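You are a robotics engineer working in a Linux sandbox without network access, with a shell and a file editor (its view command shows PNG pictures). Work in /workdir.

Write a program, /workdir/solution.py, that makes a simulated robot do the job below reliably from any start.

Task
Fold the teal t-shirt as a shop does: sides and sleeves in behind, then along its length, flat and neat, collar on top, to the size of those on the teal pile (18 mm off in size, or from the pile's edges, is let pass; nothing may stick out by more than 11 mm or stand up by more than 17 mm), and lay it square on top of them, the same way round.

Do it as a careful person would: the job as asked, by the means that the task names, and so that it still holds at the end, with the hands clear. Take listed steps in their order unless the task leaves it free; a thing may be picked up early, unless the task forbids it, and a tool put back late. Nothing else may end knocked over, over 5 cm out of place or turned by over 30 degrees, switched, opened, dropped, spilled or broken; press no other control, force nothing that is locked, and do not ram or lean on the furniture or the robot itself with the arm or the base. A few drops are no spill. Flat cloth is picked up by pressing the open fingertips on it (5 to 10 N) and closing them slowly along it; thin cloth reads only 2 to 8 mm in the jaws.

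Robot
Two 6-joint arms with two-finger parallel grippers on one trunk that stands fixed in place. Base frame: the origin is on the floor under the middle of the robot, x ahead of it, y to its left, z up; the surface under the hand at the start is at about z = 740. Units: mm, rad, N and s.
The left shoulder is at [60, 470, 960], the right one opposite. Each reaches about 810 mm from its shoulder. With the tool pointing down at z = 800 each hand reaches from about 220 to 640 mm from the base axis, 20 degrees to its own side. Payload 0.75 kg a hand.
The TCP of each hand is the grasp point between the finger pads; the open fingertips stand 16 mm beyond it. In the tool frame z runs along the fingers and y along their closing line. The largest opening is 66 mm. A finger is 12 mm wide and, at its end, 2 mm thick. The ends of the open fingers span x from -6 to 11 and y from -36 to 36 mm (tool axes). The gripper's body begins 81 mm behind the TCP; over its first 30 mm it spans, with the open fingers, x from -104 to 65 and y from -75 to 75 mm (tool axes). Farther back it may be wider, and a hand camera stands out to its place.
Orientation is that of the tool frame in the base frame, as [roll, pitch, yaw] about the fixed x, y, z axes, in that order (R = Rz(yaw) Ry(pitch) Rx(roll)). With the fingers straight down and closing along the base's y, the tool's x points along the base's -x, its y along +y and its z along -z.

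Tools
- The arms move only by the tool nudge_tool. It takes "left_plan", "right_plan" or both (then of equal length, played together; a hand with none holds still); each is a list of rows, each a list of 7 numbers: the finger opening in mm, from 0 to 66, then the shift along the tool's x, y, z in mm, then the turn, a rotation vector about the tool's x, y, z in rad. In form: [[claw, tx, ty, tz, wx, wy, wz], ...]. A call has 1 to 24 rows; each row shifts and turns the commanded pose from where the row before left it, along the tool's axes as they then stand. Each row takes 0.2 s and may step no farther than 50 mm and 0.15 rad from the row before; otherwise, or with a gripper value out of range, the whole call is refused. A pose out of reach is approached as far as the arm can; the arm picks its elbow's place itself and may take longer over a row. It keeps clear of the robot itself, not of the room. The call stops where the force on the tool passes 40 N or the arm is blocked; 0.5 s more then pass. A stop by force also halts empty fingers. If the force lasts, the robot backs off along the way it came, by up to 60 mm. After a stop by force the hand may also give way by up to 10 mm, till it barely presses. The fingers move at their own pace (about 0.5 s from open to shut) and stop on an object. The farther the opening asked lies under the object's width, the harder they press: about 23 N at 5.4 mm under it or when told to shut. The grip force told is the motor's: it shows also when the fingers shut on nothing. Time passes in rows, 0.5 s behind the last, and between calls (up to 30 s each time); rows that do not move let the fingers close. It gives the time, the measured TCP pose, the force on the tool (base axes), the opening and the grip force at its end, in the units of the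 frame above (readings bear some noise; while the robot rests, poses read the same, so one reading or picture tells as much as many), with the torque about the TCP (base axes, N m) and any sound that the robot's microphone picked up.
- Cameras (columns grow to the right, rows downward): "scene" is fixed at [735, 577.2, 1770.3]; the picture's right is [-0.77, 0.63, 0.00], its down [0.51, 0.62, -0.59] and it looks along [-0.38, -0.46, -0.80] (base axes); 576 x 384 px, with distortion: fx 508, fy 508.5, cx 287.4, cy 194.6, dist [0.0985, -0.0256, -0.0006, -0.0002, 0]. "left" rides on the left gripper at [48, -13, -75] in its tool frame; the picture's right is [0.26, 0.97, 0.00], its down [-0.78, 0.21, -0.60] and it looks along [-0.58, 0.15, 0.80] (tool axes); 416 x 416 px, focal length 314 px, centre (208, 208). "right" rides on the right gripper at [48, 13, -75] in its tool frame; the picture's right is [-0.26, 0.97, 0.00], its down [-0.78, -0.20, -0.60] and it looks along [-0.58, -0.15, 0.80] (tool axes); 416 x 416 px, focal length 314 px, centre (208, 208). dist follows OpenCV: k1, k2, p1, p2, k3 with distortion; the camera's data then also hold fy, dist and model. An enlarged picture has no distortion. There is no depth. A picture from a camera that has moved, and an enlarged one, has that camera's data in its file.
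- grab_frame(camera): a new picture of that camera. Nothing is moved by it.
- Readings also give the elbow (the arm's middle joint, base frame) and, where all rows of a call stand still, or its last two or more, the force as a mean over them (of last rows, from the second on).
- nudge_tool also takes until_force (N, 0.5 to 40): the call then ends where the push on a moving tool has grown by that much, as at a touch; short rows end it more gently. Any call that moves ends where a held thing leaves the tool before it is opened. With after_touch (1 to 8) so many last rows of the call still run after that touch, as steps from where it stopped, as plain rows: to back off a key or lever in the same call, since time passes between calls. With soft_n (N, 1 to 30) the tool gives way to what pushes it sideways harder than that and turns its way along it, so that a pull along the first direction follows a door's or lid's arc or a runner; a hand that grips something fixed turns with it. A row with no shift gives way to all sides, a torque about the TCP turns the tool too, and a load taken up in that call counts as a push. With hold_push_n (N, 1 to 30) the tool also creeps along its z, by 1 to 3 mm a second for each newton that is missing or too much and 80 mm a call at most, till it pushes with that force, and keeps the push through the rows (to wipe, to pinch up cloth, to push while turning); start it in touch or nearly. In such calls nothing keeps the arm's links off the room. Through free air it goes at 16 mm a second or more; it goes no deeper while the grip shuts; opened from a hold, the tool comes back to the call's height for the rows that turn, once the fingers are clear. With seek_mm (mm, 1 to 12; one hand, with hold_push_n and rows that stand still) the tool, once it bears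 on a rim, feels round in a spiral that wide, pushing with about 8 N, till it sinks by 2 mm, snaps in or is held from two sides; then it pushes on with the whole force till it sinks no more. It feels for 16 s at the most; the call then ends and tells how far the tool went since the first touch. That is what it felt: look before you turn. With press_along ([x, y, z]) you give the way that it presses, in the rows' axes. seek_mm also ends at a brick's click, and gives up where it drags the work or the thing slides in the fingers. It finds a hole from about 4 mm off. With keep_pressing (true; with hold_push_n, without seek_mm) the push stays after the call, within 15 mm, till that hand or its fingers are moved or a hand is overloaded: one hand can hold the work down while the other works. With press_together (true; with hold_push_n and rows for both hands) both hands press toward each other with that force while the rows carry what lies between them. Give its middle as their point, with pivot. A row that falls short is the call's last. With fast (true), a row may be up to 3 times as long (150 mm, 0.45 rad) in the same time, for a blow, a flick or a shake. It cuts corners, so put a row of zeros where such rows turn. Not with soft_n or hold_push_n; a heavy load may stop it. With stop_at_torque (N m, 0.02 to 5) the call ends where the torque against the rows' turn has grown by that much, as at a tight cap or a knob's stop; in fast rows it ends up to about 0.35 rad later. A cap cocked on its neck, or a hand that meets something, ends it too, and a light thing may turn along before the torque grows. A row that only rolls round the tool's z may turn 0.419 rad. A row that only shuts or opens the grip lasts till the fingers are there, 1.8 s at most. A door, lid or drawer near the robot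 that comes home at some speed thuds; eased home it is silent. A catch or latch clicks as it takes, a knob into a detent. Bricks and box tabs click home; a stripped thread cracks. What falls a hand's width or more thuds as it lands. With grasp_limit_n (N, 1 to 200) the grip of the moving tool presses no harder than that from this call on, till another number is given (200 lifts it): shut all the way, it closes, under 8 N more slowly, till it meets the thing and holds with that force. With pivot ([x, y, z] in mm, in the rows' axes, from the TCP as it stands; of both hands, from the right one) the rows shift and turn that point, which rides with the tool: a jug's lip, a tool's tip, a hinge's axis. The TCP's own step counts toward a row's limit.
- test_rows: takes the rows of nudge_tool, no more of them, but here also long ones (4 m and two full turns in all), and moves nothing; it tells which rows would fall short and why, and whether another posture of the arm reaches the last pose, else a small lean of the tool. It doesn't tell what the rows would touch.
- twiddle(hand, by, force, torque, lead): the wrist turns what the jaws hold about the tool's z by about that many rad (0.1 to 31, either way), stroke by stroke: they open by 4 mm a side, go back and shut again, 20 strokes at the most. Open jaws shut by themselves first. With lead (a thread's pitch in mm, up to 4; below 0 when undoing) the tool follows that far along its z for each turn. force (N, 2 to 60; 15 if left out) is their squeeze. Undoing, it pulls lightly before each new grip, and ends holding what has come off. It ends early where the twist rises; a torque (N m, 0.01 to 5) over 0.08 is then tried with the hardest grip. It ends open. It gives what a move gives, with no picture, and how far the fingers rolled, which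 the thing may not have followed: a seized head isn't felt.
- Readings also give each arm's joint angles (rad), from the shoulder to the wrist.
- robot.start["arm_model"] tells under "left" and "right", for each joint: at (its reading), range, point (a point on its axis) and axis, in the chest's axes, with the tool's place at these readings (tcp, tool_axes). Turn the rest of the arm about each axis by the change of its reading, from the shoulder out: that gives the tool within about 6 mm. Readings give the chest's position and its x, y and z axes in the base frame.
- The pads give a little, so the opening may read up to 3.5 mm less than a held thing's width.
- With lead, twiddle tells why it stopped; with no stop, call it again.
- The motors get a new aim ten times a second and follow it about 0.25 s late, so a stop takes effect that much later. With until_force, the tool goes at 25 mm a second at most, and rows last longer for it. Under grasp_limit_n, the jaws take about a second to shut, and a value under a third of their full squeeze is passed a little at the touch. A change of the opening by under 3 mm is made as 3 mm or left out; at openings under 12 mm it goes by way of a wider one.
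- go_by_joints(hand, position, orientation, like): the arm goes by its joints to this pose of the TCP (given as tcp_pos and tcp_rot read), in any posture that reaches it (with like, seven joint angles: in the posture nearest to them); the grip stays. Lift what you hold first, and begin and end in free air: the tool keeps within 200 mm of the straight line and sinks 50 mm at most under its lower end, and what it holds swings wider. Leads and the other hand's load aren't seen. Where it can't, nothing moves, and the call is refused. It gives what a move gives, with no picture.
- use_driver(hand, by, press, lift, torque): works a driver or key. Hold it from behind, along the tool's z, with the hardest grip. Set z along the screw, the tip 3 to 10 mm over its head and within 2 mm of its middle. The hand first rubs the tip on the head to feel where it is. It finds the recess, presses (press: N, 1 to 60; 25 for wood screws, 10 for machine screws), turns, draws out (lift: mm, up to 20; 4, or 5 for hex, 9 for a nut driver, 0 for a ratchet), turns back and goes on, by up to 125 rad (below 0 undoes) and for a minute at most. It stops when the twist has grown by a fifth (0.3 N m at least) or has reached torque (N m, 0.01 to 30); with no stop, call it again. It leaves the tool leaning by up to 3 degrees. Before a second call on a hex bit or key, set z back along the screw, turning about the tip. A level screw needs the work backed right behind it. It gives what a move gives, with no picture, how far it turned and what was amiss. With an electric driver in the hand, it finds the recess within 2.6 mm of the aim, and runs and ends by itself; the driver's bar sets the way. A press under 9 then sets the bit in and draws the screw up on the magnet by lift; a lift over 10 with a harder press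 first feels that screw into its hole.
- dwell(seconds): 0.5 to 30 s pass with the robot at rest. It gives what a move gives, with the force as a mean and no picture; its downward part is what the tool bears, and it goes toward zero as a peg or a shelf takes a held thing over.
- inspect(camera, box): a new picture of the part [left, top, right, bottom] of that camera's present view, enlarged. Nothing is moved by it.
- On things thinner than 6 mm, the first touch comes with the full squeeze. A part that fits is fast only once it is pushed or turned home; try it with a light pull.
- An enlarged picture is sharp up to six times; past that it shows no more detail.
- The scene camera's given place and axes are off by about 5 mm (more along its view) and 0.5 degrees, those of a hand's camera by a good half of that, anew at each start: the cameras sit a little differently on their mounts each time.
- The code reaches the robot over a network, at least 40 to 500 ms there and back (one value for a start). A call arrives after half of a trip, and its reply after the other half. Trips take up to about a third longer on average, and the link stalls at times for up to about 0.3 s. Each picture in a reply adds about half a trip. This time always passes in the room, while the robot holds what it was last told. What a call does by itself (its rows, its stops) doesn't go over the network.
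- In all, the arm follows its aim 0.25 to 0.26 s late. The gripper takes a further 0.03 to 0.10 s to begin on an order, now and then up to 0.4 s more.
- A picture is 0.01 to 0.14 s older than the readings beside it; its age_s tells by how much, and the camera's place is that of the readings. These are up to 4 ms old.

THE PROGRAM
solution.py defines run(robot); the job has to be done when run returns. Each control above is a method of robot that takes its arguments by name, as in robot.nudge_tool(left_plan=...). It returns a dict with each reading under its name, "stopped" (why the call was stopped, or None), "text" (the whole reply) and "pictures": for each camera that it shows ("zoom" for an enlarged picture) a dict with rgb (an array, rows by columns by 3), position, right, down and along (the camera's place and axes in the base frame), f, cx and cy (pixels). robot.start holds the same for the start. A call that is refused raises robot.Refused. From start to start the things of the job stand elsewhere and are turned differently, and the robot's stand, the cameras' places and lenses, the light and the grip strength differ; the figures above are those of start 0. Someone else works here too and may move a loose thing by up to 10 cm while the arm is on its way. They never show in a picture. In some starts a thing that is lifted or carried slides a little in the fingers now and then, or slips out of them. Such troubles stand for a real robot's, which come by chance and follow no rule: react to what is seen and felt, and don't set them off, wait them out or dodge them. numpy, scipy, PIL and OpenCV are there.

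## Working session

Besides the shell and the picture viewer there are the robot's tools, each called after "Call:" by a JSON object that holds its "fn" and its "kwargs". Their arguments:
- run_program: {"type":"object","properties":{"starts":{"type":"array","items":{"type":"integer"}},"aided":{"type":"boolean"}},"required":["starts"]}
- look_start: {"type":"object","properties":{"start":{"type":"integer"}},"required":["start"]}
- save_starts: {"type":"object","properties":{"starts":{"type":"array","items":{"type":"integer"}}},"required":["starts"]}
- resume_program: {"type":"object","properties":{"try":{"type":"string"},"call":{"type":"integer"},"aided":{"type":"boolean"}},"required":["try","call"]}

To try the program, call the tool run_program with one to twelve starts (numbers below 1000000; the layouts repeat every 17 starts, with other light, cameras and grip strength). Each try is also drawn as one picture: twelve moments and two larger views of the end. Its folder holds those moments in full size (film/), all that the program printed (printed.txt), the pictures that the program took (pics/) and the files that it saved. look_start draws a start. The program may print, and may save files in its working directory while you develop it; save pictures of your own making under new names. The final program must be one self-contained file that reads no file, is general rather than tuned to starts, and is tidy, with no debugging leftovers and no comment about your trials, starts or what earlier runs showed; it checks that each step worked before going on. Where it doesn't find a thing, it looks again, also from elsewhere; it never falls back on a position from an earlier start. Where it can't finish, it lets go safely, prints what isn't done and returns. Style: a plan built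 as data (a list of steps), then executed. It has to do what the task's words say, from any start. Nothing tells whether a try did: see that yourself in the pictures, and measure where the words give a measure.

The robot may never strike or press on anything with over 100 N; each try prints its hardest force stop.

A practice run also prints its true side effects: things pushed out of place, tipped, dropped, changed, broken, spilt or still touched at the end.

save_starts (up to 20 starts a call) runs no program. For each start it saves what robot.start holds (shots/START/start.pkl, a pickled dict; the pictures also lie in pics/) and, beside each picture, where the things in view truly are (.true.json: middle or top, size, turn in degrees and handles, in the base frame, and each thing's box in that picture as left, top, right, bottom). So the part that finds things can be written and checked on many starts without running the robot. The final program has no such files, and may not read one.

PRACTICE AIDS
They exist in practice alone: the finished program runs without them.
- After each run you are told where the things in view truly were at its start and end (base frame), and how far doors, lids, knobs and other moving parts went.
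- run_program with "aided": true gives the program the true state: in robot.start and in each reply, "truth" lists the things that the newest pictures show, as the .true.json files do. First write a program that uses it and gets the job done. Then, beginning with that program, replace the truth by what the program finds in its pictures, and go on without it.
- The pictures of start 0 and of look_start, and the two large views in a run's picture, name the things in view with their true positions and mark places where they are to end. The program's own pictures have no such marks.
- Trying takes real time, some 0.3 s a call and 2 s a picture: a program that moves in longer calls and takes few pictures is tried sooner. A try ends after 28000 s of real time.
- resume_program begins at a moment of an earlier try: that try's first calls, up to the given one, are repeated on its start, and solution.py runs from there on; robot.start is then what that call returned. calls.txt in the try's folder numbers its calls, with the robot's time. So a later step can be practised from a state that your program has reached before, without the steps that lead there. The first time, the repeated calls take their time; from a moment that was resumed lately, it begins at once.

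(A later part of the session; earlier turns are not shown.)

Call:
{"fn": "run_program", "kwargs": {"starts": [85,87,88,89,90,91,92,93,97,98,99,100], "aided": false}}

```text
start 85: the program ran to its end; ended at 406 s after 166 calls; force stops 0; side effects: none; picture: runs/026_start85/film.png
truly, at the start (base frame, mm): teal t-shirt middle [481.0, 137.0, 766.0], its own corners (two of the hem, then the upper outer ends) [[422.0, 136.0, 746.0], [464.0, 170.0, 742.0], [478.0, 102.0, 741.0], [534.0, 273.0, 747.0]], the middle of its top edge [533.0, 157.0, 742.0], 20% lying open; blue card box right front ear middle [332.0, 361.0, 741.0], turned to -0.0 degrees (shut 90.0, open 0.0); blue card box right side middle [433.0, 361.0, 741.0], turned to 0.0 degrees (shut 90.0, open 0.0); blue card box right back ear middle [532.0, 361.0, 741.0], turned to 0.0 degrees (shut 90.0, open 0.0); blue card box wall top middle [308.0, 480.0, 741.0], turned to -0.0 degrees (shut 90.0, open 0.0); blue card box front wall middle [334.0, 480.0, 741.0], turned to -0.0 degrees (shut 90.0, open 0.0); blue card box inner wall middle [283.0, 480.0, 741.0], turned to 0.0 degrees (shut 90.0, open 0.0)
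truly, at the end (base frame, mm): teal t-shirt middle [511.0, -515.0, 794.0], its own corners (two of the hem, then the upper outer ends) [[601.0, -515.0, 792.0], [619.0, -572.0, 790.0], [571.0, -517.0, 795.0], [558.0, -514.0, 799.0]], the middle of its top edge [626.0, -551.0, 784.0], 27% lying open; blue card box right front ear middle [332.0, 361.0, 741.0], turned to -0.0 degrees (shut 90.0, open 0.0); blue card box right side middle [433.0, 361.0, 741.0], turned to -0.0 degrees (shut 90.0, open 0.0); blue card box front wall middle [334.0, 480.0, 741.0], turned to -0.0 degrees (shut 90.0, open 0.0); blue card box wall top middle [308.0, 480.0, 741.0], turned to 0.0 degrees (shut 90.0, open 0.0); blue card box middle [433.0, 480.0, 741.0], turned -90.0 degrees; blue card box inner wall middle [283.0, 480.0, 741.0], turned to 0.0 degrees (shut 90.0, open 0.0); blue card box right back ear middle [532.0, 361.0, 741.0], turned to 0.0 degrees (shut 90.0, open 0.0); folded teal t-shirt middle [519.0, -516.0, 771.0], turned -101.0 degrees; blue card box back wall middle [533.0, 480.0, 741.0], turned to -0.0 degrees (shut 90.0, open 0.0); folded teal t-shirt middle [527.0, -523.0, 750.0], turned -102.0 degrees; blue card box right lid wing middle [629.0, 371.0, 741.0], turned to 0.0 degrees (shut 90.0, open 0.0); blue card box lid middle [627.0, 480.0, 741.0], turned to 0.0 degrees (shut 90.0, open 0.0)
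truly, parts that move: blue card box right front ear turns from 90 (shut) to 0 (open) degrees: -0 at the start, -0 to -0 on the way, -0 at the end; blue card box right side turns from 90 (shut) to 0 (open) degrees: 0 at the start, 0 to 0 on the way, -0 at the end; blue card box right back ear turns from 90 (shut) to 0 (open) degrees: 0 at the start, 0 to 0 on the way, 0 at the end; blue card box wall top turns from 90 (shut) to 0 (open) degrees: -0 at the start, -0 to -0 on the way, 0 at the end; blue card box front wall turns from 90 (shut) to 0 (open) degrees: -0 at the start, -0 to -0 on the way, -0 at the end; blue card box inner wall turns from 90 (shut) to 0 (open) degrees: 0 at the start, 0 to 0 on the way, 0 at the end; blue card box back wall turns from 90 (shut) to 0 (open) degrees: -0 at the start, -0 to -0 on the way, -0 at the end; blue card box right lid wing turns from 90 (shut) to 0 (open) degrees: 0 at the start, 0 to 0 on the way, 0 at the end
0 s: find the pile and the shirt
28 s: take the shirt by a corner
50 s: take the opposite corner
80 s: take both sleeves
106 s: lay the shirt out by its sleeves
124 s: lay it flat by its hem
164 s: tuck in the first side and sleeve
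206 s: tuck in the second side and sleeve
239 s: slide the pile within reach
303 s: fold the shirt along its length onto the pile
340 s: pat the folded shirt flat
352 s: check the folded shirt
  it measures 219 by 243 mm
357 s: slide the pile back
394 s: check the folded shirt again
  it measures 219 by 245 mm
396 s: free the hands
405 s: put down what is left in them
405 s: leave the pile in its place
405 s: move the hands clear

start 87: the program ran to its end; ended at 779 s after 313 calls; force stops 0; side effects: none; picture: runs/026_start87/film.png
truly, at the start (base frame, mm): teal t-shirt middle [354.0, 35.0, 766.0], its own corners (two of the hem, then the upper outer ends) [[295.0, 24.0, 746.0], [331.0, 65.0, 742.0], [357.0, 0.0, 741.0], [383.0, 178.0, 747.0]], the middle of its top edge [401.0, 64.0, 742.0], 20% lying open; blue card box right back ear middle [432.0, 361.0, 741.0], turned to 0.0 degrees (shut 90.0, open 0.0); blue card box right side middle [333.0, 361.0, 741.0], turned to 0.0 degrees (shut 90.0, open 0.0); blue card box right lid wing middle [529.0, 371.0, 741.0], turned to 0.0 degrees (shut 90.0, open 0.0); blue card box back wall middle [433.0, 480.0, 741.0], turned to -0.0 degrees (shut 90.0, open 0.0); blue card box middle [333.0, 480.0, 741.0], turned -90.0 degrees; blue card box lid middle [527.0, 480.0, 741.0], turned to 0.0 degrees (shut 90.0, open 0.0); blue card box lid flap middle [616.0, 480.0, 741.0], turned to 0.0 degrees (shut 90.0, open 0.0); blue card box left back ear middle [432.0, 599.0, 741.0], turned to 0.0 degrees (shut 90.0, open 0.0); blue card box left lid wing middle [529.0, 589.0, 741.0], turned to 0.0 degrees (shut 90.0, open 0.0); blue card box left side middle [333.0, 599.0, 741.0], turned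 to 0.0 degrees (shut 90.0, open 0.0); box leaflet middle [747.0, 480.0, 873.0], turned -90.0 degrees; cased cassette middle [450.0, 671.0, 775.0], turned 0.0 degrees
truly, at the end (base frame, mm): teal t-shirt middle [454.0, -459.0, 793.0], its own corners (two of the hem, then the upper outer ends) [[535.0, -365.0, 789.0], [529.0, -426.0, 787.0], [507.0, -440.0, 795.0], [481.0, -408.0, 792.0]], the middle of its top edge [581.0, -462.0, 783.0], 29% lying open; blue card box right side middle [333.0, 361.0, 741.0], turned to -0.0 degrees (shut 90.0, open 0.0); blue card box right back ear middle [432.0, 361.0, 741.0], turned to -0.0 degrees (shut 90.0, open 0.0); folded teal t-shirt middle [458.0, -455.0, 771.0], turned -68.0 degrees; blue card box right front ear middle [231.0, 361.0, 742.0], turned to 0.0 degrees (shut 90.0, open 0.0); folded teal t-shirt middle [468.0, -445.0, 750.0], turned -69.0 degrees; blue card box middle [333.0, 480.0, 742.0], turned -90.0 degrees; blue card box back wall middle [433.0, 480.0, 741.0], turned to -0.0 degrees (shut 90.0, open 0.0); blue card box right lid wing middle [529.0, 371.0, 741.0], turned to 0.0 degrees (shut 90.0, open 0.0); blue card box front wall middle [234.0, 480.0, 741.0], turned to 0.0 degrees (shut 90.0, open 0.0); blue card box wall top middle [208.0, 480.0, 741.0], turned to 0.0 degrees (shut 90.0, open 0.0); blue card box lid middle [527.0, 480.0, 741.0], turned to 0.0 degrees (shut 90.0, open 0.0); blue card box inner wall middle [183.0, 480.0, 741.0], turned to 0.0 degrees (shut 90.0, open 0.0); blue card box lid flap middle [616.0, 480.0, 741.0], turned to -0.0 degrees (shut 90.0, open 0.0)
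truly, parts that move: blue card box right back ear turns from 90 (shut) to 0 (open) degrees: 0 at the start, 0 to 0 on the way, -0 at the end; blue card box right side turns from 90 (shut) to 0 (open) degrees: 0 at the start, 0 to 0 on the way, -0 at the end; blue card box right lid wing turns from 90 (shut) to 0 (open) degrees: 0 at the start, 0 to 0 on the way, 0 at the end; blue card box back wall turns from 90 (shut) to 0 (open) degrees: -0 at the start, -0 to -0 on the way, -0 at the end; blue card box lid turns from 90 (shut) to 0 (open) degrees: 0 at the start, 0 to 0 on the way, 0 at the end; blue card box lid flap turns from 90 (shut) to 0 (open) degrees: 0 at the start, 0 to 0 on the way, -0 at the end; blue card box left back ear turns from 90 (shut) to 0 (open) degrees: 0 at the start, 0 to 0 on the way, 0 at the end; blue card box left lid wing turns from 90 (shut) to 0 (open) degrees: 0 at the start, 0 to 0 on the way, 0 at the end
0 s: find the pile and the shirt
24 s: take the shirt by a corner
46 s: take the opposite corner
74 s: take both sleeves
99 s: lay the shirt out by its sleeves
116 s: lay it flat by its hem
154 s: tuck in the first side and sleeve
188 s: tuck in the second side and sleeve
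220 s: slide the pile within reach
253 s: fold the shirt along its length onto the pile
287 s: pat the folded shirt flat
299 s: check the folded shirt
  it measures 234 by 243 mm
Starting over after: check the folded shirt (the folded shirt is too wide for the pile)
303 s: free the hands
310 s: put down what is left in them
310 s: leave the pile in its place
331 s: take the shirt again
344 s: take the opposite corner
Starting over after: take the opposite corner (the shirt is not in sight)
361 s: free the hands
366 s: put down what is left in them
378 s: leave the pile in its place
378 s: take the shirt again
400 s: take the opposite corner
492 s: take both sleeves
539 s: lay the shirt out by its sleeves
555 s: lay it flat by its hem
593 s: tuck in the first side and sleeve
630 s: tuck in the second side and sleeve
661 s: slide the pile within reach
693 s: fold the shirt along its length onto the pile
727 s: pat the folded shirt flat
739 s: check the folded shirt
  it measures 231 by 244 mm
744 s: free the hands
750 s: put down what is left in them
750 s: leave the pile in its place
771 s: move the hands clear
Not done: check the folded shirt (the folded shirt does not lie square)

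start 88: the program ran to its end; ended at 410 s after 176 calls; force stops 0; side effects: none; picture: runs/026_start88/film.png
truly, at the start (base frame, mm): teal t-shirt middle [353.0, -45.0, 766.0], its own corners (two of the hem, then the upper outer ends) [[293.0, -43.0, 746.0], [337.0, -12.0, 742.0], [348.0, -80.0, 741.0], [413.0, 88.0, 747.0]], the middle of its top edge [405.0, -27.0, 742.0], 20% lying open; blue card box right side middle [333.0, 261.0, 741.0], turned to 0.0 degrees (shut 90.0, open 0.0); blue card box right front ear middle [232.0, 261.0, 741.0], turned to -0.0 degrees (shut 90.0, open 0.0); blue card box right back ear middle [432.0, 261.0, 741.0], turned to 0.0 degrees (shut 90.0, open 0.0); blue card box right lid wing middle [529.0, 271.0, 741.0], turned to 0.0 degrees (shut 90.0, open 0.0); blue card box middle [333.0, 380.0, 741.0], turned -90.0 degrees; blue card box front wall middle [234.0, 380.0, 741.0], turned to -0.0 degrees (shut 90.0, open 0.0); blue card box back wall middle [433.0, 380.0, 741.0], turned to -0.0 degrees (shut 90.0, open 0.0)
truly, at the end (base frame, mm): teal t-shirt middle [397.0, -619.0, 794.0], its own corners (two of the hem, then the upper outer ends) [[505.0, -643.0, 786.0], [474.0, -698.0, 787.0], [438.0, -632.0, 793.0], [449.0, -617.0, 788.0]], the middle of its top edge [501.0, -690.0, 783.0], 27% lying open; blue card box middle [333.0, 380.0, 741.0], turned -90.0 degrees; blue card box back wall middle [433.0, 380.0, 741.0], turned to 0.0 degrees (shut 90.0, open 0.0); blue card box right back ear middle [432.0, 261.0, 742.0], turned to 0.1 degrees (shut 90.0, open 0.0); blue card box front wall middle [234.0, 380.0, 741.0], turned to -0.0 degrees (shut 90.0, open 0.0); blue card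 box right front ear middle [232.0, 261.0, 742.0], turned to -0.0 degrees (shut 90.0, open 0.0); blue card box wall top middle [208.0, 380.0, 741.0], turned to 0.0 degrees (shut 90.0, open 0.0); blue card box left side middle [333.0, 499.0, 742.0], turned to 0.0 degrees (shut 90.0, open 0.0); blue card box inner wall middle [183.0, 380.0, 741.0], turned to 0.0 degrees (shut 90.0, open 0.0); blue card box left back ear middle [432.0, 499.0, 742.0], turned to 0.1 degrees (shut 90.0, open 0.0); blue card box lid middle [527.0, 380.0, 741.0], turned to -0.0 degrees (shut 90.0, open 0.0); blue card box right lid wing middle [529.0, 271.0, 742.0], turned to 0.0 degrees (shut 90.0, open 0.0); blue card box left front ear middle [232.0, 499.0, 742.0], turned to -0.0 degrees (shut 90.0, open 0.0); blue card box left lid wing middle [529.0, 489.0, 741.0], turned to 0.0 degrees (shut 90.0, open 0.0); blue card box lid flap middle [616.0, 380.0, 741.0], turned to 0.0 degrees (shut 90.0, open 0.0); folded teal t-shirt middle [404.0, -625.0, 771.0], turned -119.0 degrees
truly, parts that move: blue card box right side turns from 90 (shut) to 0 (open) degrees: 0 at the start, 0 to 0.1 on the way, 0.1 at the end; blue card box right front ear turns from 90 (shut) to 0 (open) degrees: -0 at the start, -0 to -0 on the way, -0 at the end; blue card box right back ear turns from 90 (shut) to 0 (open) degrees: 0 at the start, 0 to 0.1 on the way, 0.1 at the end; blue card box right lid wing turns from 90 (shut) to 0 (open) degrees: 0 at the start, 0 to 0 on the way, 0 at the end; blue card box front wall turns from 90 (shut) to 0 (open) degrees: -0 at the start, -0 to -0 on the way, -0 at the end; blue card box back wall turns from 90 (shut) to 0 (open) degrees: -0 at the start, -0 to -0 on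 the way, 0 at the end; blue card box lid turns from 90 (shut) to 0 (open) degrees: 0 at the start, 0 to 0.1 on the way, -0 at the end; blue card box left side turns from 90 (shut) to 0 (open) degrees: 0 at the start, 0 to 0 on the way, 0 at the end
0 s: find the pile and the shirt
26 s: take the shirt by a corner
44 s: take the opposite corner
74 s: take both sleeves
95 s: lay the shirt out by its sleeves
114 s: lay it flat by its hem
152 s: tuck in the first side and sleeve
188 s: tuck in the second side and sleeve
226 s: slide the pile within reach
286 s: fold the shirt along its length onto the pile
322 s: pat the folded shirt flat
334 s: check the folded shirt
  it measures 216 by 248 mm
339 s: slide the pile back
398 s: check the folded shirt again
  it measures 214 by 246 mm
400 s: free the hands
408 s: put down what is left in them
408 s: leave the pile in its place
408 s: move the hands clear

start 89: the program ran to its end; ended at 385 s after 169 calls; force stops 0; side effects: none; picture: runs/026_start89/film.png
truly, at the start (base frame, mm): teal t-shirt middle [352.0, -45.0, 766.0], its own corners (two of the hem, then the upper outer ends) [[296.0, -65.0, 746.0], [325.0, -20.0, 742.0], [360.0, -79.0, 741.0], [358.0, 101.0, 747.0]], the middle of its top edge [394.0, -9.0, 742.0], 21% lying open; blue card box right side middle [333.0, 261.0, 741.0], turned to 0.0 degrees (shut 90.0, open 0.0); blue card box right back ear middle [432.0, 261.0, 741.0], turned to 0.0 degrees (shut 90.0, open 0.0); blue card box right front ear middle [231.0, 261.0, 741.0], turned to -0.0 degrees (shut 90.0, open 0.0); blue card box right lid wing middle [529.0, 271.0, 741.0], turned to 0.0 degrees (shut 90.0, open 0.0); blue card box middle [333.0, 380.0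, 741.0], turned -90.0 degrees; blue card box back wall middle [432.0, 380.0, 741.0], turned to -0.0 degrees (shut 90.0, open 0.0); blue card box front wall middle [234.0, 380.0, 741.0], turned to -0.0 degrees (shut 90.0, open 0.0); blue card box wall top middle [208.0, 380.0, 741.0], turned to -0.0 degrees (shut 90.0, open 0.0); blue card box inner wall middle [183.0, 380.0, 741.0], turned to 0.0 degrees (shut 90.0, open 0.0); blue card box lid middle [526.0, 380.0, 741.0], turned to 0.0 degrees (shut 90.0, open 0.0)
truly, at the end (base frame, mm): teal t-shirt middle [367.0, -659.0, 794.0], its own corners (two of the hem, then the upper outer ends) [[443.0, -581.0, 786.0], [475.0, -663.0, 791.0], [416.0, -634.0, 793.0], [415.0, -623.0, 798.0]], the middle of its top edge [483.0, -627.0, 783.0], 27% lying open; blue card box middle [333.0, 380.0, 741.0], turned -90.0 degrees; blue card box right side middle [333.0, 261.0, 742.0], turned to 0.1 degrees (shut 90.0, open 0.0); blue card box back wall middle [432.0, 380.0, 741.0], turned to 0.0 degrees (shut 90.0, open 0.0); blue card box front wall middle [234.0, 380.0, 741.0], turned to -0.0 degrees (shut 90.0, open 0.0); blue card box right front ear middle [231.0, 261.0, 742.0], turned to -0.0 degrees (shut 90.0, open 0.0); blue card box wall top middle [208.0, 380.0, 741.0], turned to 0.0 degrees (shut 90.0, open 0.0); blue card box left side middle [333.0, 499.0, 742.0], turned to 0.0 degrees (shut 90.0, open 0.0); blue card box lid middle [526.0, 380.0, 741.0], turned to -0.0 degrees (shut 90.0, open 0.0); blue card box right lid wing middle [529.0, 271.0, 742.0], turned to 0.1 degrees (shut 90.0, open 0.0); blue card box inner wall middle [183.0, 380.0, 741.0], turned to 0.0 degrees (shut 90.0, open 0.0); blue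 card box left back ear middle [432.0, 499.0, 742.0], turned to 0.1 degrees (shut 90.0, open 0.0); blue card box left front ear middle [231.0, 499.0, 742.0], turned to -0.0 degrees (shut 90.0, open 0.0); blue card box left lid wing middle [529.0, 489.0, 742.0], turned to 0.0 degrees (shut 90.0, open 0.0); blue card box lid flap middle [616.0, 380.0, 741.0], turned to 0.0 degrees (shut 90.0, open 0.0); folded teal t-shirt middle [369.0, -656.0, 771.0], turned -69.0 degrees
truly, parts that move: blue card box right side turns from 90 (shut) to 0 (open) degrees: 0 at the start, 0 to 0.1 on the way, 0.1 at the end; blue card box right back ear turns from 90 (shut) to 0 (open) degrees: 0 at the start, 0 to 0.1 on the way, 0.1 at the end; blue card box right front ear turns from 90 (shut) to 0 (open) degrees: -0 at the start, -0 to -0 on the way, -0 at the end; blue card box right lid wing turns from 90 (shut) to 0 (open) degrees: 0 at the start, 0 to 0.1 on the way, 0.1 at the end; blue card box back wall turns from 90 (shut) to 0 (open) degrees: -0 at the start, -0 to -0 on the way, 0 at the end; blue card box front wall turns from 90 (shut) to 0 (open) degrees: -0 at the start, -0 to -0 on the way, -0 at the end; blue card box wall top turns from 90 (shut) to 0 (open) degrees: -0 at the start, -0 to -0 on the way, 0 at the end; blue card box inner wall turns from 90 (shut) to 0 (open) degrees: 0 at the start, 0 to 0 on the way, 0 at the end
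0 s: find the pile and the shirt
24 s: take the shirt by a corner
41 s: take the opposite corner
69 s: take both sleeves
94 s: lay the shirt out by its sleeves
116 s: lay it flat by its hem
154 s: tuck in the first side and sleeve
188 s: tuck in the second side and sleeve
220 s: slide the pile within reach
278 s: fold the shirt along its length onto the pile
313 s: pat the folded shirt flat
326 s: check the folded shirt
  it measures 221 by 243 mm
330 s: slide the pile back
373 s: check the folded shirt again
  it measures 220 by 241 mm
375 s: free the hands
383 s: put down what is left in them
383 s: leave the pile in its place
383 s: move the hands clear

start 90: the program ran to its end; ended at 377 s after 157 calls; force stops 0; side effects: none; picture: runs/026_start90/film.png
truly, at the start (base frame, mm): teal t-shirt middle [439.0, -118.0, 766.0], its own corners (two of the hem, then the upper outer ends) [[381.0, -133.0, 746.0], [413.0, -90.0, 742.0], [444.0, -152.0, 741.0], [457.0, 27.0, 747.0]], the middle of its top edge [483.0, -85.0, 742.0], 20% lying open; blue card box right side middle [383.0, 211.0, 741.0], turned to 0.0 degrees (shut 90.0, open 0.0); blue card box right front ear middle [282.0, 211.0, 741.0], turned to -0.0 degrees (shut 90.0, open 0.0); blue card box right back ear middle [482.0, 211.0, 741.0], turned to 0.0 degrees (shut 90.0, open 0.0); blue card box middle [383.0, 330.0, 741.0], turned -90.0 degrees; blue card box front wall middle [284.0, 330.0, 741.0], turned to -0.0 degrees (shut 90.0, open 0.0); blue card box right lid wing middle [579.0, 221.0, 741.0], turned to 0.0 degrees (shut 90.0, open 0.0); blue card box back wall middle [483.0, 330.0, 741.0], turned to -0.0 degrees (shut 90.0, open 0.0); blue card box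 lid middle [577.0, 330.0, 741.0], turned to 0.0 degrees (shut 90.0, open 0.0)
truly, at the end (base frame, mm): teal t-shirt middle [418.0, -676.0, 793.0], its own corners (two of the hem, then the upper outer ends) [[536.0, -682.0, 784.0], [502.0, -727.0, 783.0], [481.0, -691.0, 795.0], [474.0, -694.0, 801.0]], the middle of its top edge [527.0, -721.0, 783.0], 28% lying open; blue card box middle [383.0, 330.0, 742.0], turned -90.0 degrees; blue card box front wall middle [284.0, 330.0, 742.0], turned to -0.0 degrees (shut 90.0, open 0.0); blue card box wall top middle [258.0, 330.0, 742.0], turned to 0.0 degrees (shut 90.0, open 0.0); blue card box inner wall middle [233.0, 330.0, 742.0], turned to -0.0 degrees (shut 90.0, open 0.0); blue card box left side middle [383.0, 449.0, 742.0], turned to 0.1 degrees (shut 90.0, open 0.0); blue card box left front ear middle [282.0, 449.0, 742.0], turned to -0.0 degrees (shut 90.0, open 0.0); blue card box back wall middle [483.0, 330.0, 742.0], turned to 0.0 degrees (shut 90.0, open 0.0); blue card box right front ear middle [282.0, 211.0, 742.0], turned to 0.0 degrees (shut 90.0, open 0.0); blue card box left back ear middle [482.0, 449.0, 742.0], turned to 0.1 degrees (shut 90.0, open 0.0); blue card box right back ear middle [482.0, 211.0, 742.0], turned to 0.1 degrees (shut 90.0, open 0.0); memory stick pack middle [370.0, 535.0, 748.0], turned -6.0 degrees; cased cassette middle [500.0, 521.0, 775.0], turned 0.0 degrees; badge tin middle [270.0, 535.0, 749.0], turned -78.0 degrees; blue card box lid middle [577.0, 330.0, 742.0], turned to -0.0 degrees (shut 90.0, open 0.0); blue card box left lid wing middle [579.0, 439.0, 742.0], turned to 0.0 degrees (shut 90.0, open 0.0)
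truly, parts that move: blue card box right side turns from 90 (shut) to 0 (open) degrees: 0 at the start, 0 to 0 on the way, -0 at the end; blue card box right front ear turns from 90 (shut) to 0 (open) degrees: -0 at the start, -0 to -0 on the way, 0 at the end; blue card box right back ear turns from 90 (shut) to 0 (open) degrees: 0 at the start, 0 to 0.1 on the way, 0.1 at the end; blue card box front wall turns from 90 (shut) to 0 (open) degrees: -0 at the start, -0 to -0 on the way, -0 at the end; blue card box right lid wing turns from 90 (shut) to 0 (open) degrees: 0 at the start, 0 to 0 on the way, -0 at the end; blue card box back wall turns from 90 (shut) to 0 (open) degrees: -0 at the start, -0 to -0 on the way, 0 at the end; blue card box lid turns from 90 (shut) to 0 (open) degrees: 0 at the start, 0 to 0 on the way, -0 at the end; blue card box wall top turns from 90 (shut) to 0 (open) degrees: -0 at the start, -0 to -0 on the way, 0 at the end
0 s: find the pile and the shirt
28 s: take the shirt by a corner
47 s: take the opposite corner
72 s: take both sleeves
97 s: lay the shirt out by its sleeves
123 s: lay it flat by its hem
163 s: tuck in the first side and sleeve
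195 s: tuck in the second side and sleeve
230 s: slide the pile within reach
287 s: fold the shirt along its length onto the pile
323 s: pat the folded shirt flat
336 s: check the folded shirt
  it measures 222 by 241 mm
341 s: slide the pile back
364 s: check the folded shirt again
  it measures 222 by 240 mm
366 s: free the hands
375 s: put down what is left in them
375 s: leave the pile in its place
375 s: move the hands clear

start 91: the program ran to its end; ended at 956 s after 333 calls; force stops 0; side effects: merch tee is still touched; picture: runs/026_start91/film.png
truly, at the start (base frame, mm): teal t-shirt middle [393.0, -25.0, 766.0], its own corners (two of the hem, then the upper outer ends) [[346.0, -60.0, 746.0], [360.0, -8.0, 742.0], [411.0, -55.0, 741.0], [357.0, 117.0, 747.0]], the middle of its top edge [423.0, 22.0, 742.0], 20% lying open; blue card box right side middle [383.0, 211.0, 741.0], turned to 0.0 degrees (shut 90.0, open 0.0); blue card box right front ear middle [282.0, 211.0, 741.0], turned to -0.0 degrees (shut 90.0, open 0.0); blue card box right back ear middle [482.0, 211.0, 741.0], turned to 0.0 degrees (shut 90.0, open 0.0); blue card box middle [383.0, 330.0, 741.0], turned -90.0 degrees; blue card box front wall middle [284.0, 330.0, 741.0], turned to -0.0 degrees (shut 90.0, open 0.0); blue card box right lid wing middle [579.0, 221.0, 741.0], turned to 0.0 degrees (shut 90.0, open 0.0); blue card box inner wall middle [233.0, 330.0, 741.0], turned to 0.0 degrees (shut 90.0, open 0.0); blue card box back wall middle [483.0, 330.0, 741.0], turned to -0.0 degrees (shut 90.0, open 0.0); blue card box lid middle [577.0, 330.0, 741.0], turned to 0.0 degrees (shut 90.0, open 0.0)
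truly, at the end (base frame, mm): teal t-shirt middle [240.0, -191.0, 768.0], its own corners (two of the hem, then the upper outer ends) [[210.0, -378.0, 742.0], [175.0, -105.0, 743.0], [277.0, -268.0, 782.0], [248.0, -73.0, 741.0]], the middle of its top edge [192.0, -149.0, 797.0], 21% lying open; blue card box middle [383.0, 330.0, 742.0], turned -90.0 degrees; blue card box front wall middle [284.0, 330.0, 742.0], turned to -0.0 degrees (shut 90.0, open 0.0); blue card box wall top middle [258.0, 330.0, 742.0], turned to 0.0 degrees (shut 90.0, open 0.0); blue card box right side middle [383.0, 211.0, 742.0], turned to -0.1 degrees (shut 90.0, open 0.0); blue card box inner wall middle [233.0, 330.0, 742.0], turned to -0.0 degrees (shut 90.0, open 0.0); blue card box left side middle [383.0, 449.0, 742.0], turned to 0.0 degrees (shut 90.0, open 0.0); blue card box back wall middle [483.0, 330.0, 742.0], turned to -0.0 degrees (shut 90.0, open 0.0); blue card box right front ear middle [282.0, 211.0, 742.0], turned to 0.0 degrees (shut 90.0, open 0.0); blue card box left front ear middle [282.0, 449.0, 742.0], turned to -0.0 degrees (shut 90.0, open 0.0); blue card box right back ear middle [482.0, 211.0, 742.0], turned to 0.1 degrees (shut 90.0, open 0.0); blue card box left back ear middle [482.0, 449.0, 742.0], turned to 0.0 degrees (shut 90.0, open 0.0); memory stick pack middle [370.0, 535.0, 748.0], turned -6.0 degrees; cased cassette middle [500.0, 521.0, 775.0], turned 0.0 degrees; badge tin middle [270.0, 535.0, 749.0], turned -78.0 degrees; blue card box lid middle [577.0, 330.0, 742.0], turned to 0.0 degrees (shut 90.0, open 0.0)
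truly, parts that move: blue card box right side turns from 90 (shut) to 0 (open) degrees: 0 at the start, -0.1 to 0 on the way, -0.1 at the end; blue card box right front ear turns from 90 (shut) to 0 (open) degrees: -0 at the start, -0 to -0 on the way, 0 at the end; blue card box right back ear turns from 90 (shut) to 0 (open) degrees: 0 at the start, 0 to 0.1 on the way, 0.1 at the end; blue card box front wall turns from 90 (shut) to 0 (open) degrees: -0 at the start, -0 to -0 on the way, -0 at the end; blue card box right lid wing turns from 90 (shut) to 0 (open) degrees: 0 at the start, 0 to 0 on the way, -0 at the end; blue card box inner wall turns from 90 (shut) to 0 (open) degrees: 0 at the start, 0 to 0 on the way, -0 at the end; blue card box back wall turns from 90 (shut) to 0 (open) degrees: -0 at the start, -0 to -0 on the way, -0 at the end; blue card box lid turns from 90 (shut) to 0 (open) degrees: 0 at the start, 0 to 0 on the way, 0 at the end
0 s: find the pile and the shirt
31 s: take the shirt by a corner
50 s: take the opposite corner
76 s: take both sleeves
102 s: lay the shirt out by its sleeves
122 s: lay it flat by its hem
163 s: tuck in the first side and sleeve
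202 s: tuck in the second side and sleeve
238 s: slide the pile within reach
280 s: fold the shirt along its length onto the pile
318 s: pat the folded shirt flat
331 s: check the folded shirt
  it measures 292 by 243 mm
Starting over after: check the folded shirt (the folded shirt is too wide for the pile)
336 s: free the hands
344 s: put down what is left in them
344 s: leave the pile in its place
372 s: take the shirt again
391 s: take the opposite corner
498 s: take both sleeves
Starting over after: take both sleeves (no sleeve trails from the shirt)
511 s: free the hands
517 s: put down what is left in them
530 s: leave the pile in its place
530 s: take the shirt again
553 s: take the opposite corner
660 s: take both sleeves
Starting over after: take both sleeves (no sleeve trails from the shirt)
686 s: free the hands
692 s: put down what is left in them
705 s: leave the pile in its place
705 s: take the shirt again
725 s: take the opposite corner
890 s: take both sleeves
934 s: lay the shirt out by its sleeves
938 s: free the hands
942 s: put down what is left in them
953 s: leave the pile in its place
953 s: move the hands clear
Not done: lay the shirt out by its sleeves (stopped in row 14 (left hand): the held thing left the tool; the commanded pose is now the measured one)

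start 92: the program ran to its end; ended at 329 s after 150 calls; force stops 0; side effects: none; picture: runs/026_start92/film.png
truly, at the start (base frame, mm): teal t-shirt middle [523.0, 88.0, 766.0], its own corners (two of the hem, then the upper outer ends) [[463.0, 86.0, 746.0], [504.0, 120.0, 742.0], [520.0, 53.0, 741.0], [573.0, 225.0, 747.0]], the middle of its top edge [574.0, 110.0, 742.0], 20% lying open; blue card box right front ear middle [332.0, 411.0, 741.0], turned to -0.0 degrees (shut 90.0, open 0.0); blue card box right side middle [433.0, 411.0, 741.0], turned to 0.0 degrees (shut 90.0, open 0.0); blue card box right back ear middle [532.0, 411.0, 741.0], turned to 0.0 degrees (shut 90.0, open 0.0); blue card box front wall middle [334.0, 530.0, 741.0], turned to -0.0 degrees (shut 90.0, open 0.0); blue card box wall top middle [308.0, 530.0, 741.0], turned to -0.0 degrees (shut 90.0, open 0.0); blue card box inner wall middle [283.0, 530.0, 741.0], turned to 0.0 degrees (shut 90.0, open 0.0); blue card box middle [433.0, 530.0, 741.0], turned -90.0 degrees; blue card box back wall middle [533.0, 530.0, 741.0], turned to -0.0 degrees (shut 90.0, open 0.0); blue card box right lid wing middle [629.0, 421.0, 741.0], turned to 0.0 degrees (shut 90.0, open 0.0)
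truly, at the end (base frame, mm): teal t-shirt middle [391.0, -405.0, 793.0], its own corners (two of the hem, then the upper outer ends) [[507.0, -387.0, 786.0], [479.0, -453.0, 786.0], [447.0, -405.0, 788.0], [437.0, -433.0, 801.0]], the middle of its top edge [509.0, -451.0, 778.0], 28% lying open; folded teal t-shirt middle [393.0, -409.0, 771.0], turned -107.0 degrees; blue card box right front ear middle [332.0, 411.0, 741.0], turned to -0.0 degrees (shut 90.0, open 0.0); folded teal t-shirt middle [404.0, -411.0, 750.0], turned -108.0 degrees; blue card box right side middle [433.0, 411.0, 741.0], turned to 0.0 degrees (shut 90.0, open 0.0); blue card box right back ear middle [532.0, 411.0, 741.0], turned to 0.0 degrees (shut 90.0, open 0.0); blue card box front wall middle [334.0, 530.0, 741.0], turned to -0.0 degrees (shut 90.0, open 0.0); blue card box wall top middle [308.0, 530.0, 741.0], turned to -0.0 degrees (shut 90.0, open 0.0); blue card box inner wall middle [283.0, 530.0, 741.0], turned to 0.0 degrees (shut 90.0, open 0.0); blue card box middle [433.0, 530.0, 741.0], turned -90.0 degrees; blue card box back wall middle [533.0, 530.0, 741.0], turned to -0.0 degrees (shut 90.0, open 0.0); blue card box right lid wing middle [629.0, 421.0, 741.0], turned to 0.0 degrees (shut 90.0, open 0.0)
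truly, parts that move: blue card box right front ear turns from 90 (shut) to 0 (open) degrees: -0 at the start, -0 to -0 on the way, -0 at the end; blue card box right side turns from 90 (shut) to 0 (open) degrees: 0 at the start, 0 to 0 on the way, 0 at the end; blue card box right back ear turns from 90 (shut) to 0 (open) degrees: 0 at the start, 0 to 0 on the way, 0 at the end; blue card box front wall turns from 90 (shut) to 0 (open) degrees: -0 at the start, -0 to -0 on the way, -0 at the end; blue card box wall top turns from 90 (shut) to 0 (open) degrees: -0 at the start, -0 to -0 on the way, -0 at the end; blue card box inner wall turns from 90 (shut) to 0 (open) degrees: 0 at the start, 0 to 0 on the way, 0 at the end; blue card box back wall turns from 90 (shut) to 0 (open) degrees: -0 at the start, -0 to -0 on the way, -0 at the end; blue card box right lid wing turns from 90 (shut) to 0 (open) degrees: 0 at the start, 0 to 0 on the way, 0 at the end
0 s: find the pile and the shirt
23 s: take the shirt by a corner
45 s: take the opposite corner
74 s: take both sleeves
94 s: lay the shirt out by its sleeves
110 s: lay it flat by its hem
147 s: tuck in the first side and sleeve
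190 s: tuck in the second side and sleeve
221 s: slide the pile within reach
251 s: fold the shirt along its length onto the pile
285 s: pat the folded shirt flat
297 s: check the folded shirt
  it measures 217 by 247 mm
302 s: slide the pile back
318 s: check the folded shirt again
  it measures 218 by 248 mm
320 s: free the hands
327 s: put down what is left in them
327 s: leave the pile in its place
327 s: move the hands clear

start 93: the program ran to its end; ended at 384 s after 166 calls; force stops 0; side effects: none; picture: runs/026_start93/film.png
truly, at the start (base frame, mm): teal t-shirt middle [456.0, 96.0, 766.0], its own corners (two of the hem, then the upper outer ends) [[402.0, 71.0, 746.0], [426.0, 119.0, 742.0], [468.0, 63.0, 741.0], [447.0, 242.0, 747.0]], the middle of its top edge [494.0, 136.0, 742.0], 20% lying open; blue card box right front ear middle [332.0, 311.0, 741.0], turned to -0.0 degrees (shut 90.0, open 0.0); blue card box right side middle [433.0, 311.0, 741.0], turned to 0.0 degrees (shut 90.0, open 0.0); blue card box wall top middle [308.0, 430.0, 741.0], turned to -0.0 degrees (shut 90.0, open 0.0); blue card box front wall middle [334.0, 430.0, 741.0], turned to -0.0 degrees (shut 90.0, open 0.0); blue card box inner wall middle [283.0, 430.0, 741.0], turned to 0.0 degrees (shut 90.0, open 0.0); blue card box right back ear middle [532.0, 311.0, 741.0], turned to 0.0 degrees (shut 90.0, open 0.0); blue card box middle [433.0, 430.0, 741.0], turned -90.0 degrees
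truly, at the end (base frame, mm): teal t-shirt middle [482.0, -509.0, 793.0], its own corners (two of the hem, then the upper outer ends) [[548.0, -517.0, 788.0], [570.0, -616.0, 789.0], [541.0, -529.0, 789.0], [548.0, -514.0, 791.0]], the middle of its top edge [591.0, -562.0, 783.0], 28% lying open; blue card box right front ear middle [332.0, 311.0, 742.0], turned to -0.0 degrees (shut 90.0, open 0.0); blue card box right side middle [433.0, 311.0, 742.0], turned to 0.0 degrees (shut 90.0, open 0.0); blue card box front wall middle [334.0, 430.0, 742.0], turned to 0.0 degrees (shut 90.0, open 0.0); blue card box wall top middle [308.0, 430.0, 742.0], turned to -0.0 degrees (shut 90.0, open 0.0); blue card box inner wall middle [283.0, 430.0, 742.0], turned to -0.0 degrees (shut 90.0, open 0.0); blue card box middle [433.0, 430.0, 741.0], turned -90.0 degrees; blue card box right back ear middle [532.0, 311.0, 742.0], turned to 0.0 degrees (shut 90.0, open 0.0); folded teal t-shirt middle [486.0, -503.0, 771.0], turned -106.0 degrees; blue card box back wall middle [533.0, 430.0, 742.0], turned to 0.0 degrees (shut 90.0, open 0.0); folded teal t-shirt middle [490.0, -511.0, 750.0], turned -107.0 degrees; blue card box right lid wing middle [629.0, 321.0, 742.0], turned to 0.0 degrees (shut 90.0, open 0.0); blue card box lid middle [627.0, 430.0, 742.0], turned to -0.0 degrees (shut 90.0, open 0.0)
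truly, parts that move: blue card box right front ear turns from 90 (shut) to 0 (open) degrees: -0 at the start, -0 to -0 on the way, -0 at the end; blue card box right side turns from 90 (shut) to 0 (open) degrees: 0 at the start, 0 to 0.1 on the way, 0 at the end; blue card box wall top turns from 90 (shut) to 0 (open) degrees: -0 at the start, -0 to -0 on the way, -0 at the end; blue card box front wall turns from 90 (shut) to 0 (open) degrees: -0 at the start, -0 to -0 on the way, 0 at the end; blue card box inner wall turns from 90 (shut) to 0 (open) degrees: 0 at the start, 0 to 0 on the way, -0 at the end; blue card box right back ear turns from 90 (shut) to 0 (open) degrees: 0 at the start, 0 to 0 on the way, 0 at the end; blue card box back wall turns from 90 (shut) to 0 (open) degrees: -0 at the start, -0 to -0 on the way, 0 at the end; blue card box left side turns from 90 (shut) to 0 (open) degrees: 0 at the start, 0 to 0 on the way, 0 at the end
0 s: find the pile and the shirt
25 s: take the shirt by a corner
42 s: take the opposite corner
71 s: take both sleeves
93 s: lay the shirt out by its sleeves
116 s: lay it flat by its hem
154 s: tuck in the first side and sleeve
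190 s: tuck in the second side and sleeve
222 s: slide the pile within reach
271 s: fold the shirt along its length onto the pile
306 s: pat the folded shirt flat
319 s: check the folded shirt
  it measures 224 by 245 mm
324 s: slide the pile back
372 s: check the folded shirt again
  it measures 222 by 245 mm
374 s: free the hands
382 s: put down what is left in them
382 s: leave the pile in its place
382 s: move the hands clear

start 97: the program ran to its end; ended at 386 s after 168 calls; force stops 1, the hardest at 56 N; side effects: none; picture: runs/026_start97/film.png
truly, at the start (base frame, mm): teal t-shirt middle [552.0, 118.0, 766.0], its own corners (two of the hem, then the upper outer ends) [[508.0, 78.0, 746.0], [517.0, 131.0, 742.0], [573.0, 90.0, 741.0], [502.0, 255.0, 747.0]], the middle of its top edge [577.0, 168.0, 742.0], 20% lying open; blue card box right front ear middle [331.0, 361.0, 741.0], turned to -0.0 degrees (shut 90.0, open 0.0); blue card box right side middle [433.0, 361.0, 741.0], turned to 0.0 degrees (shut 90.0, open 0.0); blue card box right back ear middle [532.0, 361.0, 741.0], turned to 0.0 degrees (shut 90.0, open 0.0); blue card box front wall middle [334.0, 480.0, 741.0], turned to -0.0 degrees (shut 90.0, open 0.0); blue card box wall top middle [308.0, 480.0, 741.0], turned to -0.0 degrees (shut 90.0, open 0.0); blue card box middle [433.0, 480.0, 741.0], turned -90.0 degrees; blue card box inner wall middle [283.0, 480.0, 741.0], turned to 0.0 degrees (shut 90.0, open 0.0); blue card box right lid wing middle [629.0, 371.0, 741.0], turned to 0.0 degrees (shut 90.0, open 0.0); blue card box back wall middle [532.0, 480.0, 741.0], turned to -0.0 degrees (shut 90.0, open 0.0)
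truly, at the end (base frame, mm): teal t-shirt middle [542.0, -496.0, 794.0], its own corners (two of the hem, then the upper outer ends) [[634.0, -419.0, 790.0], [636.0, -520.0, 788.0], [608.0, -543.0, 795.0], [609.0, -504.0, 792.0]], the middle of its top edge [662.0, -474.0, 781.0], 27% lying open; blue card box right front ear middle [330.0, 363.0, 742.0], turned to 0.0 degrees (shut 90.0, open 0.0); blue card box right side middle [432.0, 362.0, 742.0], turned to -0.0 degrees (shut 90.0, open 0.0); blue card box front wall middle [333.0, 482.0, 742.0], turned to -0.0 degrees (shut 90.0, open 0.0); blue card box wall top middle [308.0, 482.0, 742.0], turned to -0.0 degrees (shut 90.0, open 0.0); blue card box middle [433.0, 481.0, 742.0], turned -90.0 degrees; blue card box inner wall middle [282.0, 482.0, 742.0], turned to -0.0 degrees (shut 90.0, open 0.0); blue card box right back ear middle [531.0, 362.0, 742.0], turned to 0.0 degrees (shut 90.0, open 0.0); folded teal t-shirt middle [544.0, -499.0, 771.0], turned -81.0 degrees; blue card box back wall middle [532.0, 481.0, 742.0], turned to -0.0 degrees (shut 90.0, open 0.0); folded teal t-shirt middle [549.0, -490.0, 750.0], turned -80.0 degrees; blue card box right lid wing middle [628.0, 371.0, 742.0], turned to -0.0 degrees (shut 90.0, open 0.0); blue card box lid middle [626.0, 481.0, 741.0], turned to 0.0 degrees (shut 90.0, open 0.0)
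truly, parts that move: blue card box right front ear turns from 90 (shut) to 0 (open) degrees: -0 at the start, -0 to -0 on the way, 0 at the end; blue card box right side turns from 90 (shut) to 0 (open) degrees: 0 at the start, 0 to 0 on the way, -0 at the end; blue card box right back ear turns from 90 (shut) to 0 (open) degrees: 0 at the start, 0 to 0 on the way, 0 at the end; blue card box front wall turns from 90 (shut) to 0 (open) degrees: -0 at the start, -0 to -0 on the way, -0 at the end; blue card box wall top turns from 90 (shut) to 0 (open) degrees: -0 at the start, -0 to -0 on the way, -0 at the end; blue card box inner wall turns from 90 (shut) to 0 (open) degrees: 0 at the start, 0 to 0 on the way, -0 at the end; blue card box right lid wing turns from 90 (shut) to 0 (open) degrees: 0 at the start, 0 to 0 on the way, -0 at the end; blue card box back wall turns from 90 (shut) to 0 (open) degrees: -0 at the start, -0 to -0 on the way, -0 at the end
0 s: find the pile and the shirt
25 s: take the shirt by a corner
47 s: take the opposite corner
76 s: take both sleeves
102 s: lay the shirt out by its sleeves
120 s: lay it flat by its hem
158 s: tuck in the first side and sleeve
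193 s: tuck in the second side and sleeve
226 s: slide the pile within reach
285 s: fold the shirt along its length onto the pile
317 s: pat the folded shirt flat
330 s: check the folded shirt
  it measures 216 by 248 mm
335 s: slide the pile back
375 s: check the folded shirt again
  it measures 216 by 249 mm
376 s: free the hands
384 s: put down what is left in them
384 s: leave the pile in its place
384 s: move the hands clear

start 98: the program ran to its end; ended at 369 s after 168 calls; force stops 0; side effects: none; picture: runs/026_start98/film.png
truly, at the start (base frame, mm): teal t-shirt middle [475.0, 42.0, 766.0], its own corners (two of the hem, then the upper outer ends) [[434.0, -2.0, 746.0], [439.0, 52.0, 742.0], [497.0, 15.0, 741.0], [413.0, 174.0, 747.0]], the middle of its top edge [495.0, 93.0, 742.0], 20% lying open; blue card box right side middle [383.0, 311.0, 741.0], turned to 0.0 degrees (shut 90.0, open 0.0); blue card box right front ear middle [281.0, 311.0, 741.0], turned to -0.0 degrees (shut 90.0, open 0.0); blue card box right back ear middle [482.0, 311.0, 741.0], turned to 0.0 degrees (shut 90.0, open 0.0); blue card box middle [383.0, 430.0, 741.0], turned -90.0 degrees; blue card box front wall middle [284.0, 430.0, 741.0], turned to -0.0 degrees (shut 90.0, open 0.0); blue card box wall top middle [258.0, 430.0, 741.0], turned to -0.0 degrees (shut 90.0, open 0.0); blue card box inner wall middle [233.0, 430.0, 741.0], turned to 0.0 degrees (shut 90.0, open 0.0); blue card box back wall middle [482.0, 430.0, 741.0], turned to -0.0 degrees (shut 90.0, open 0.0); blue card box right lid wing middle [579.0, 321.0, 741.0], turned to 0.0 degrees (shut 90.0, open 0.0); blue card box lid middle [576.0, 430.0, 741.0], turned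 to 0.0 degrees (shut 90.0, open 0.0); blue card box left back ear middle [482.0, 549.0, 741.0], turned to 0.0 degrees (shut 90.0, open 0.0)
truly, at the end (base frame, mm): teal t-shirt middle [446.0, -568.0, 793.0], its own corners (two of the hem, then the upper outer ends) [[563.0, -545.0, 786.0], [539.0, -633.0, 797.0], [489.0, -561.0, 789.0], [491.0, -590.0, 787.0]], the middle of its top edge [562.0, -607.0, 785.0], 27% lying open; blue card box right side middle [383.0, 311.0, 742.0], turned to 0.1 degrees (shut 90.0, open 0.0); blue card box right front ear middle [281.0, 311.0, 742.0], turned to -0.0 degrees (shut 90.0, open 0.0); blue card box middle [383.0, 430.0, 741.0], turned -90.0 degrees; blue card box front wall middle [284.0, 430.0, 741.0], turned to -0.0 degrees (shut 90.0, open 0.0); blue card box right back ear middle [482.0, 311.0, 742.0], turned to 0.1 degrees (shut 90.0, open 0.0); blue card box wall top middle [258.0, 430.0, 741.0], turned to 0.0 degrees (shut 90.0, open 0.0); blue card box inner wall middle [233.0, 430.0, 742.0], turned to -0.0 degrees (shut 90.0, open 0.0); blue card box back wall middle [482.0, 430.0, 742.0], turned to 0.0 degrees (shut 90.0, open 0.0); blue card box right lid wing middle [579.0, 321.0, 742.0], turned to 0.0 degrees (shut 90.0, open 0.0); blue card box lid middle [576.0, 430.0, 742.0], turned to -0.0 degrees (shut 90.0, open 0.0); folded teal t-shirt middle [453.0, -575.0, 771.0], turned -103.0 degrees; folded teal t-shirt middle [459.0, -584.0, 750.0], turned -104.0 degrees; blue card box left lid wing middle [579.0, 539.0, 742.0], turned to -0.0 degrees (shut 90.0, open 0.0)
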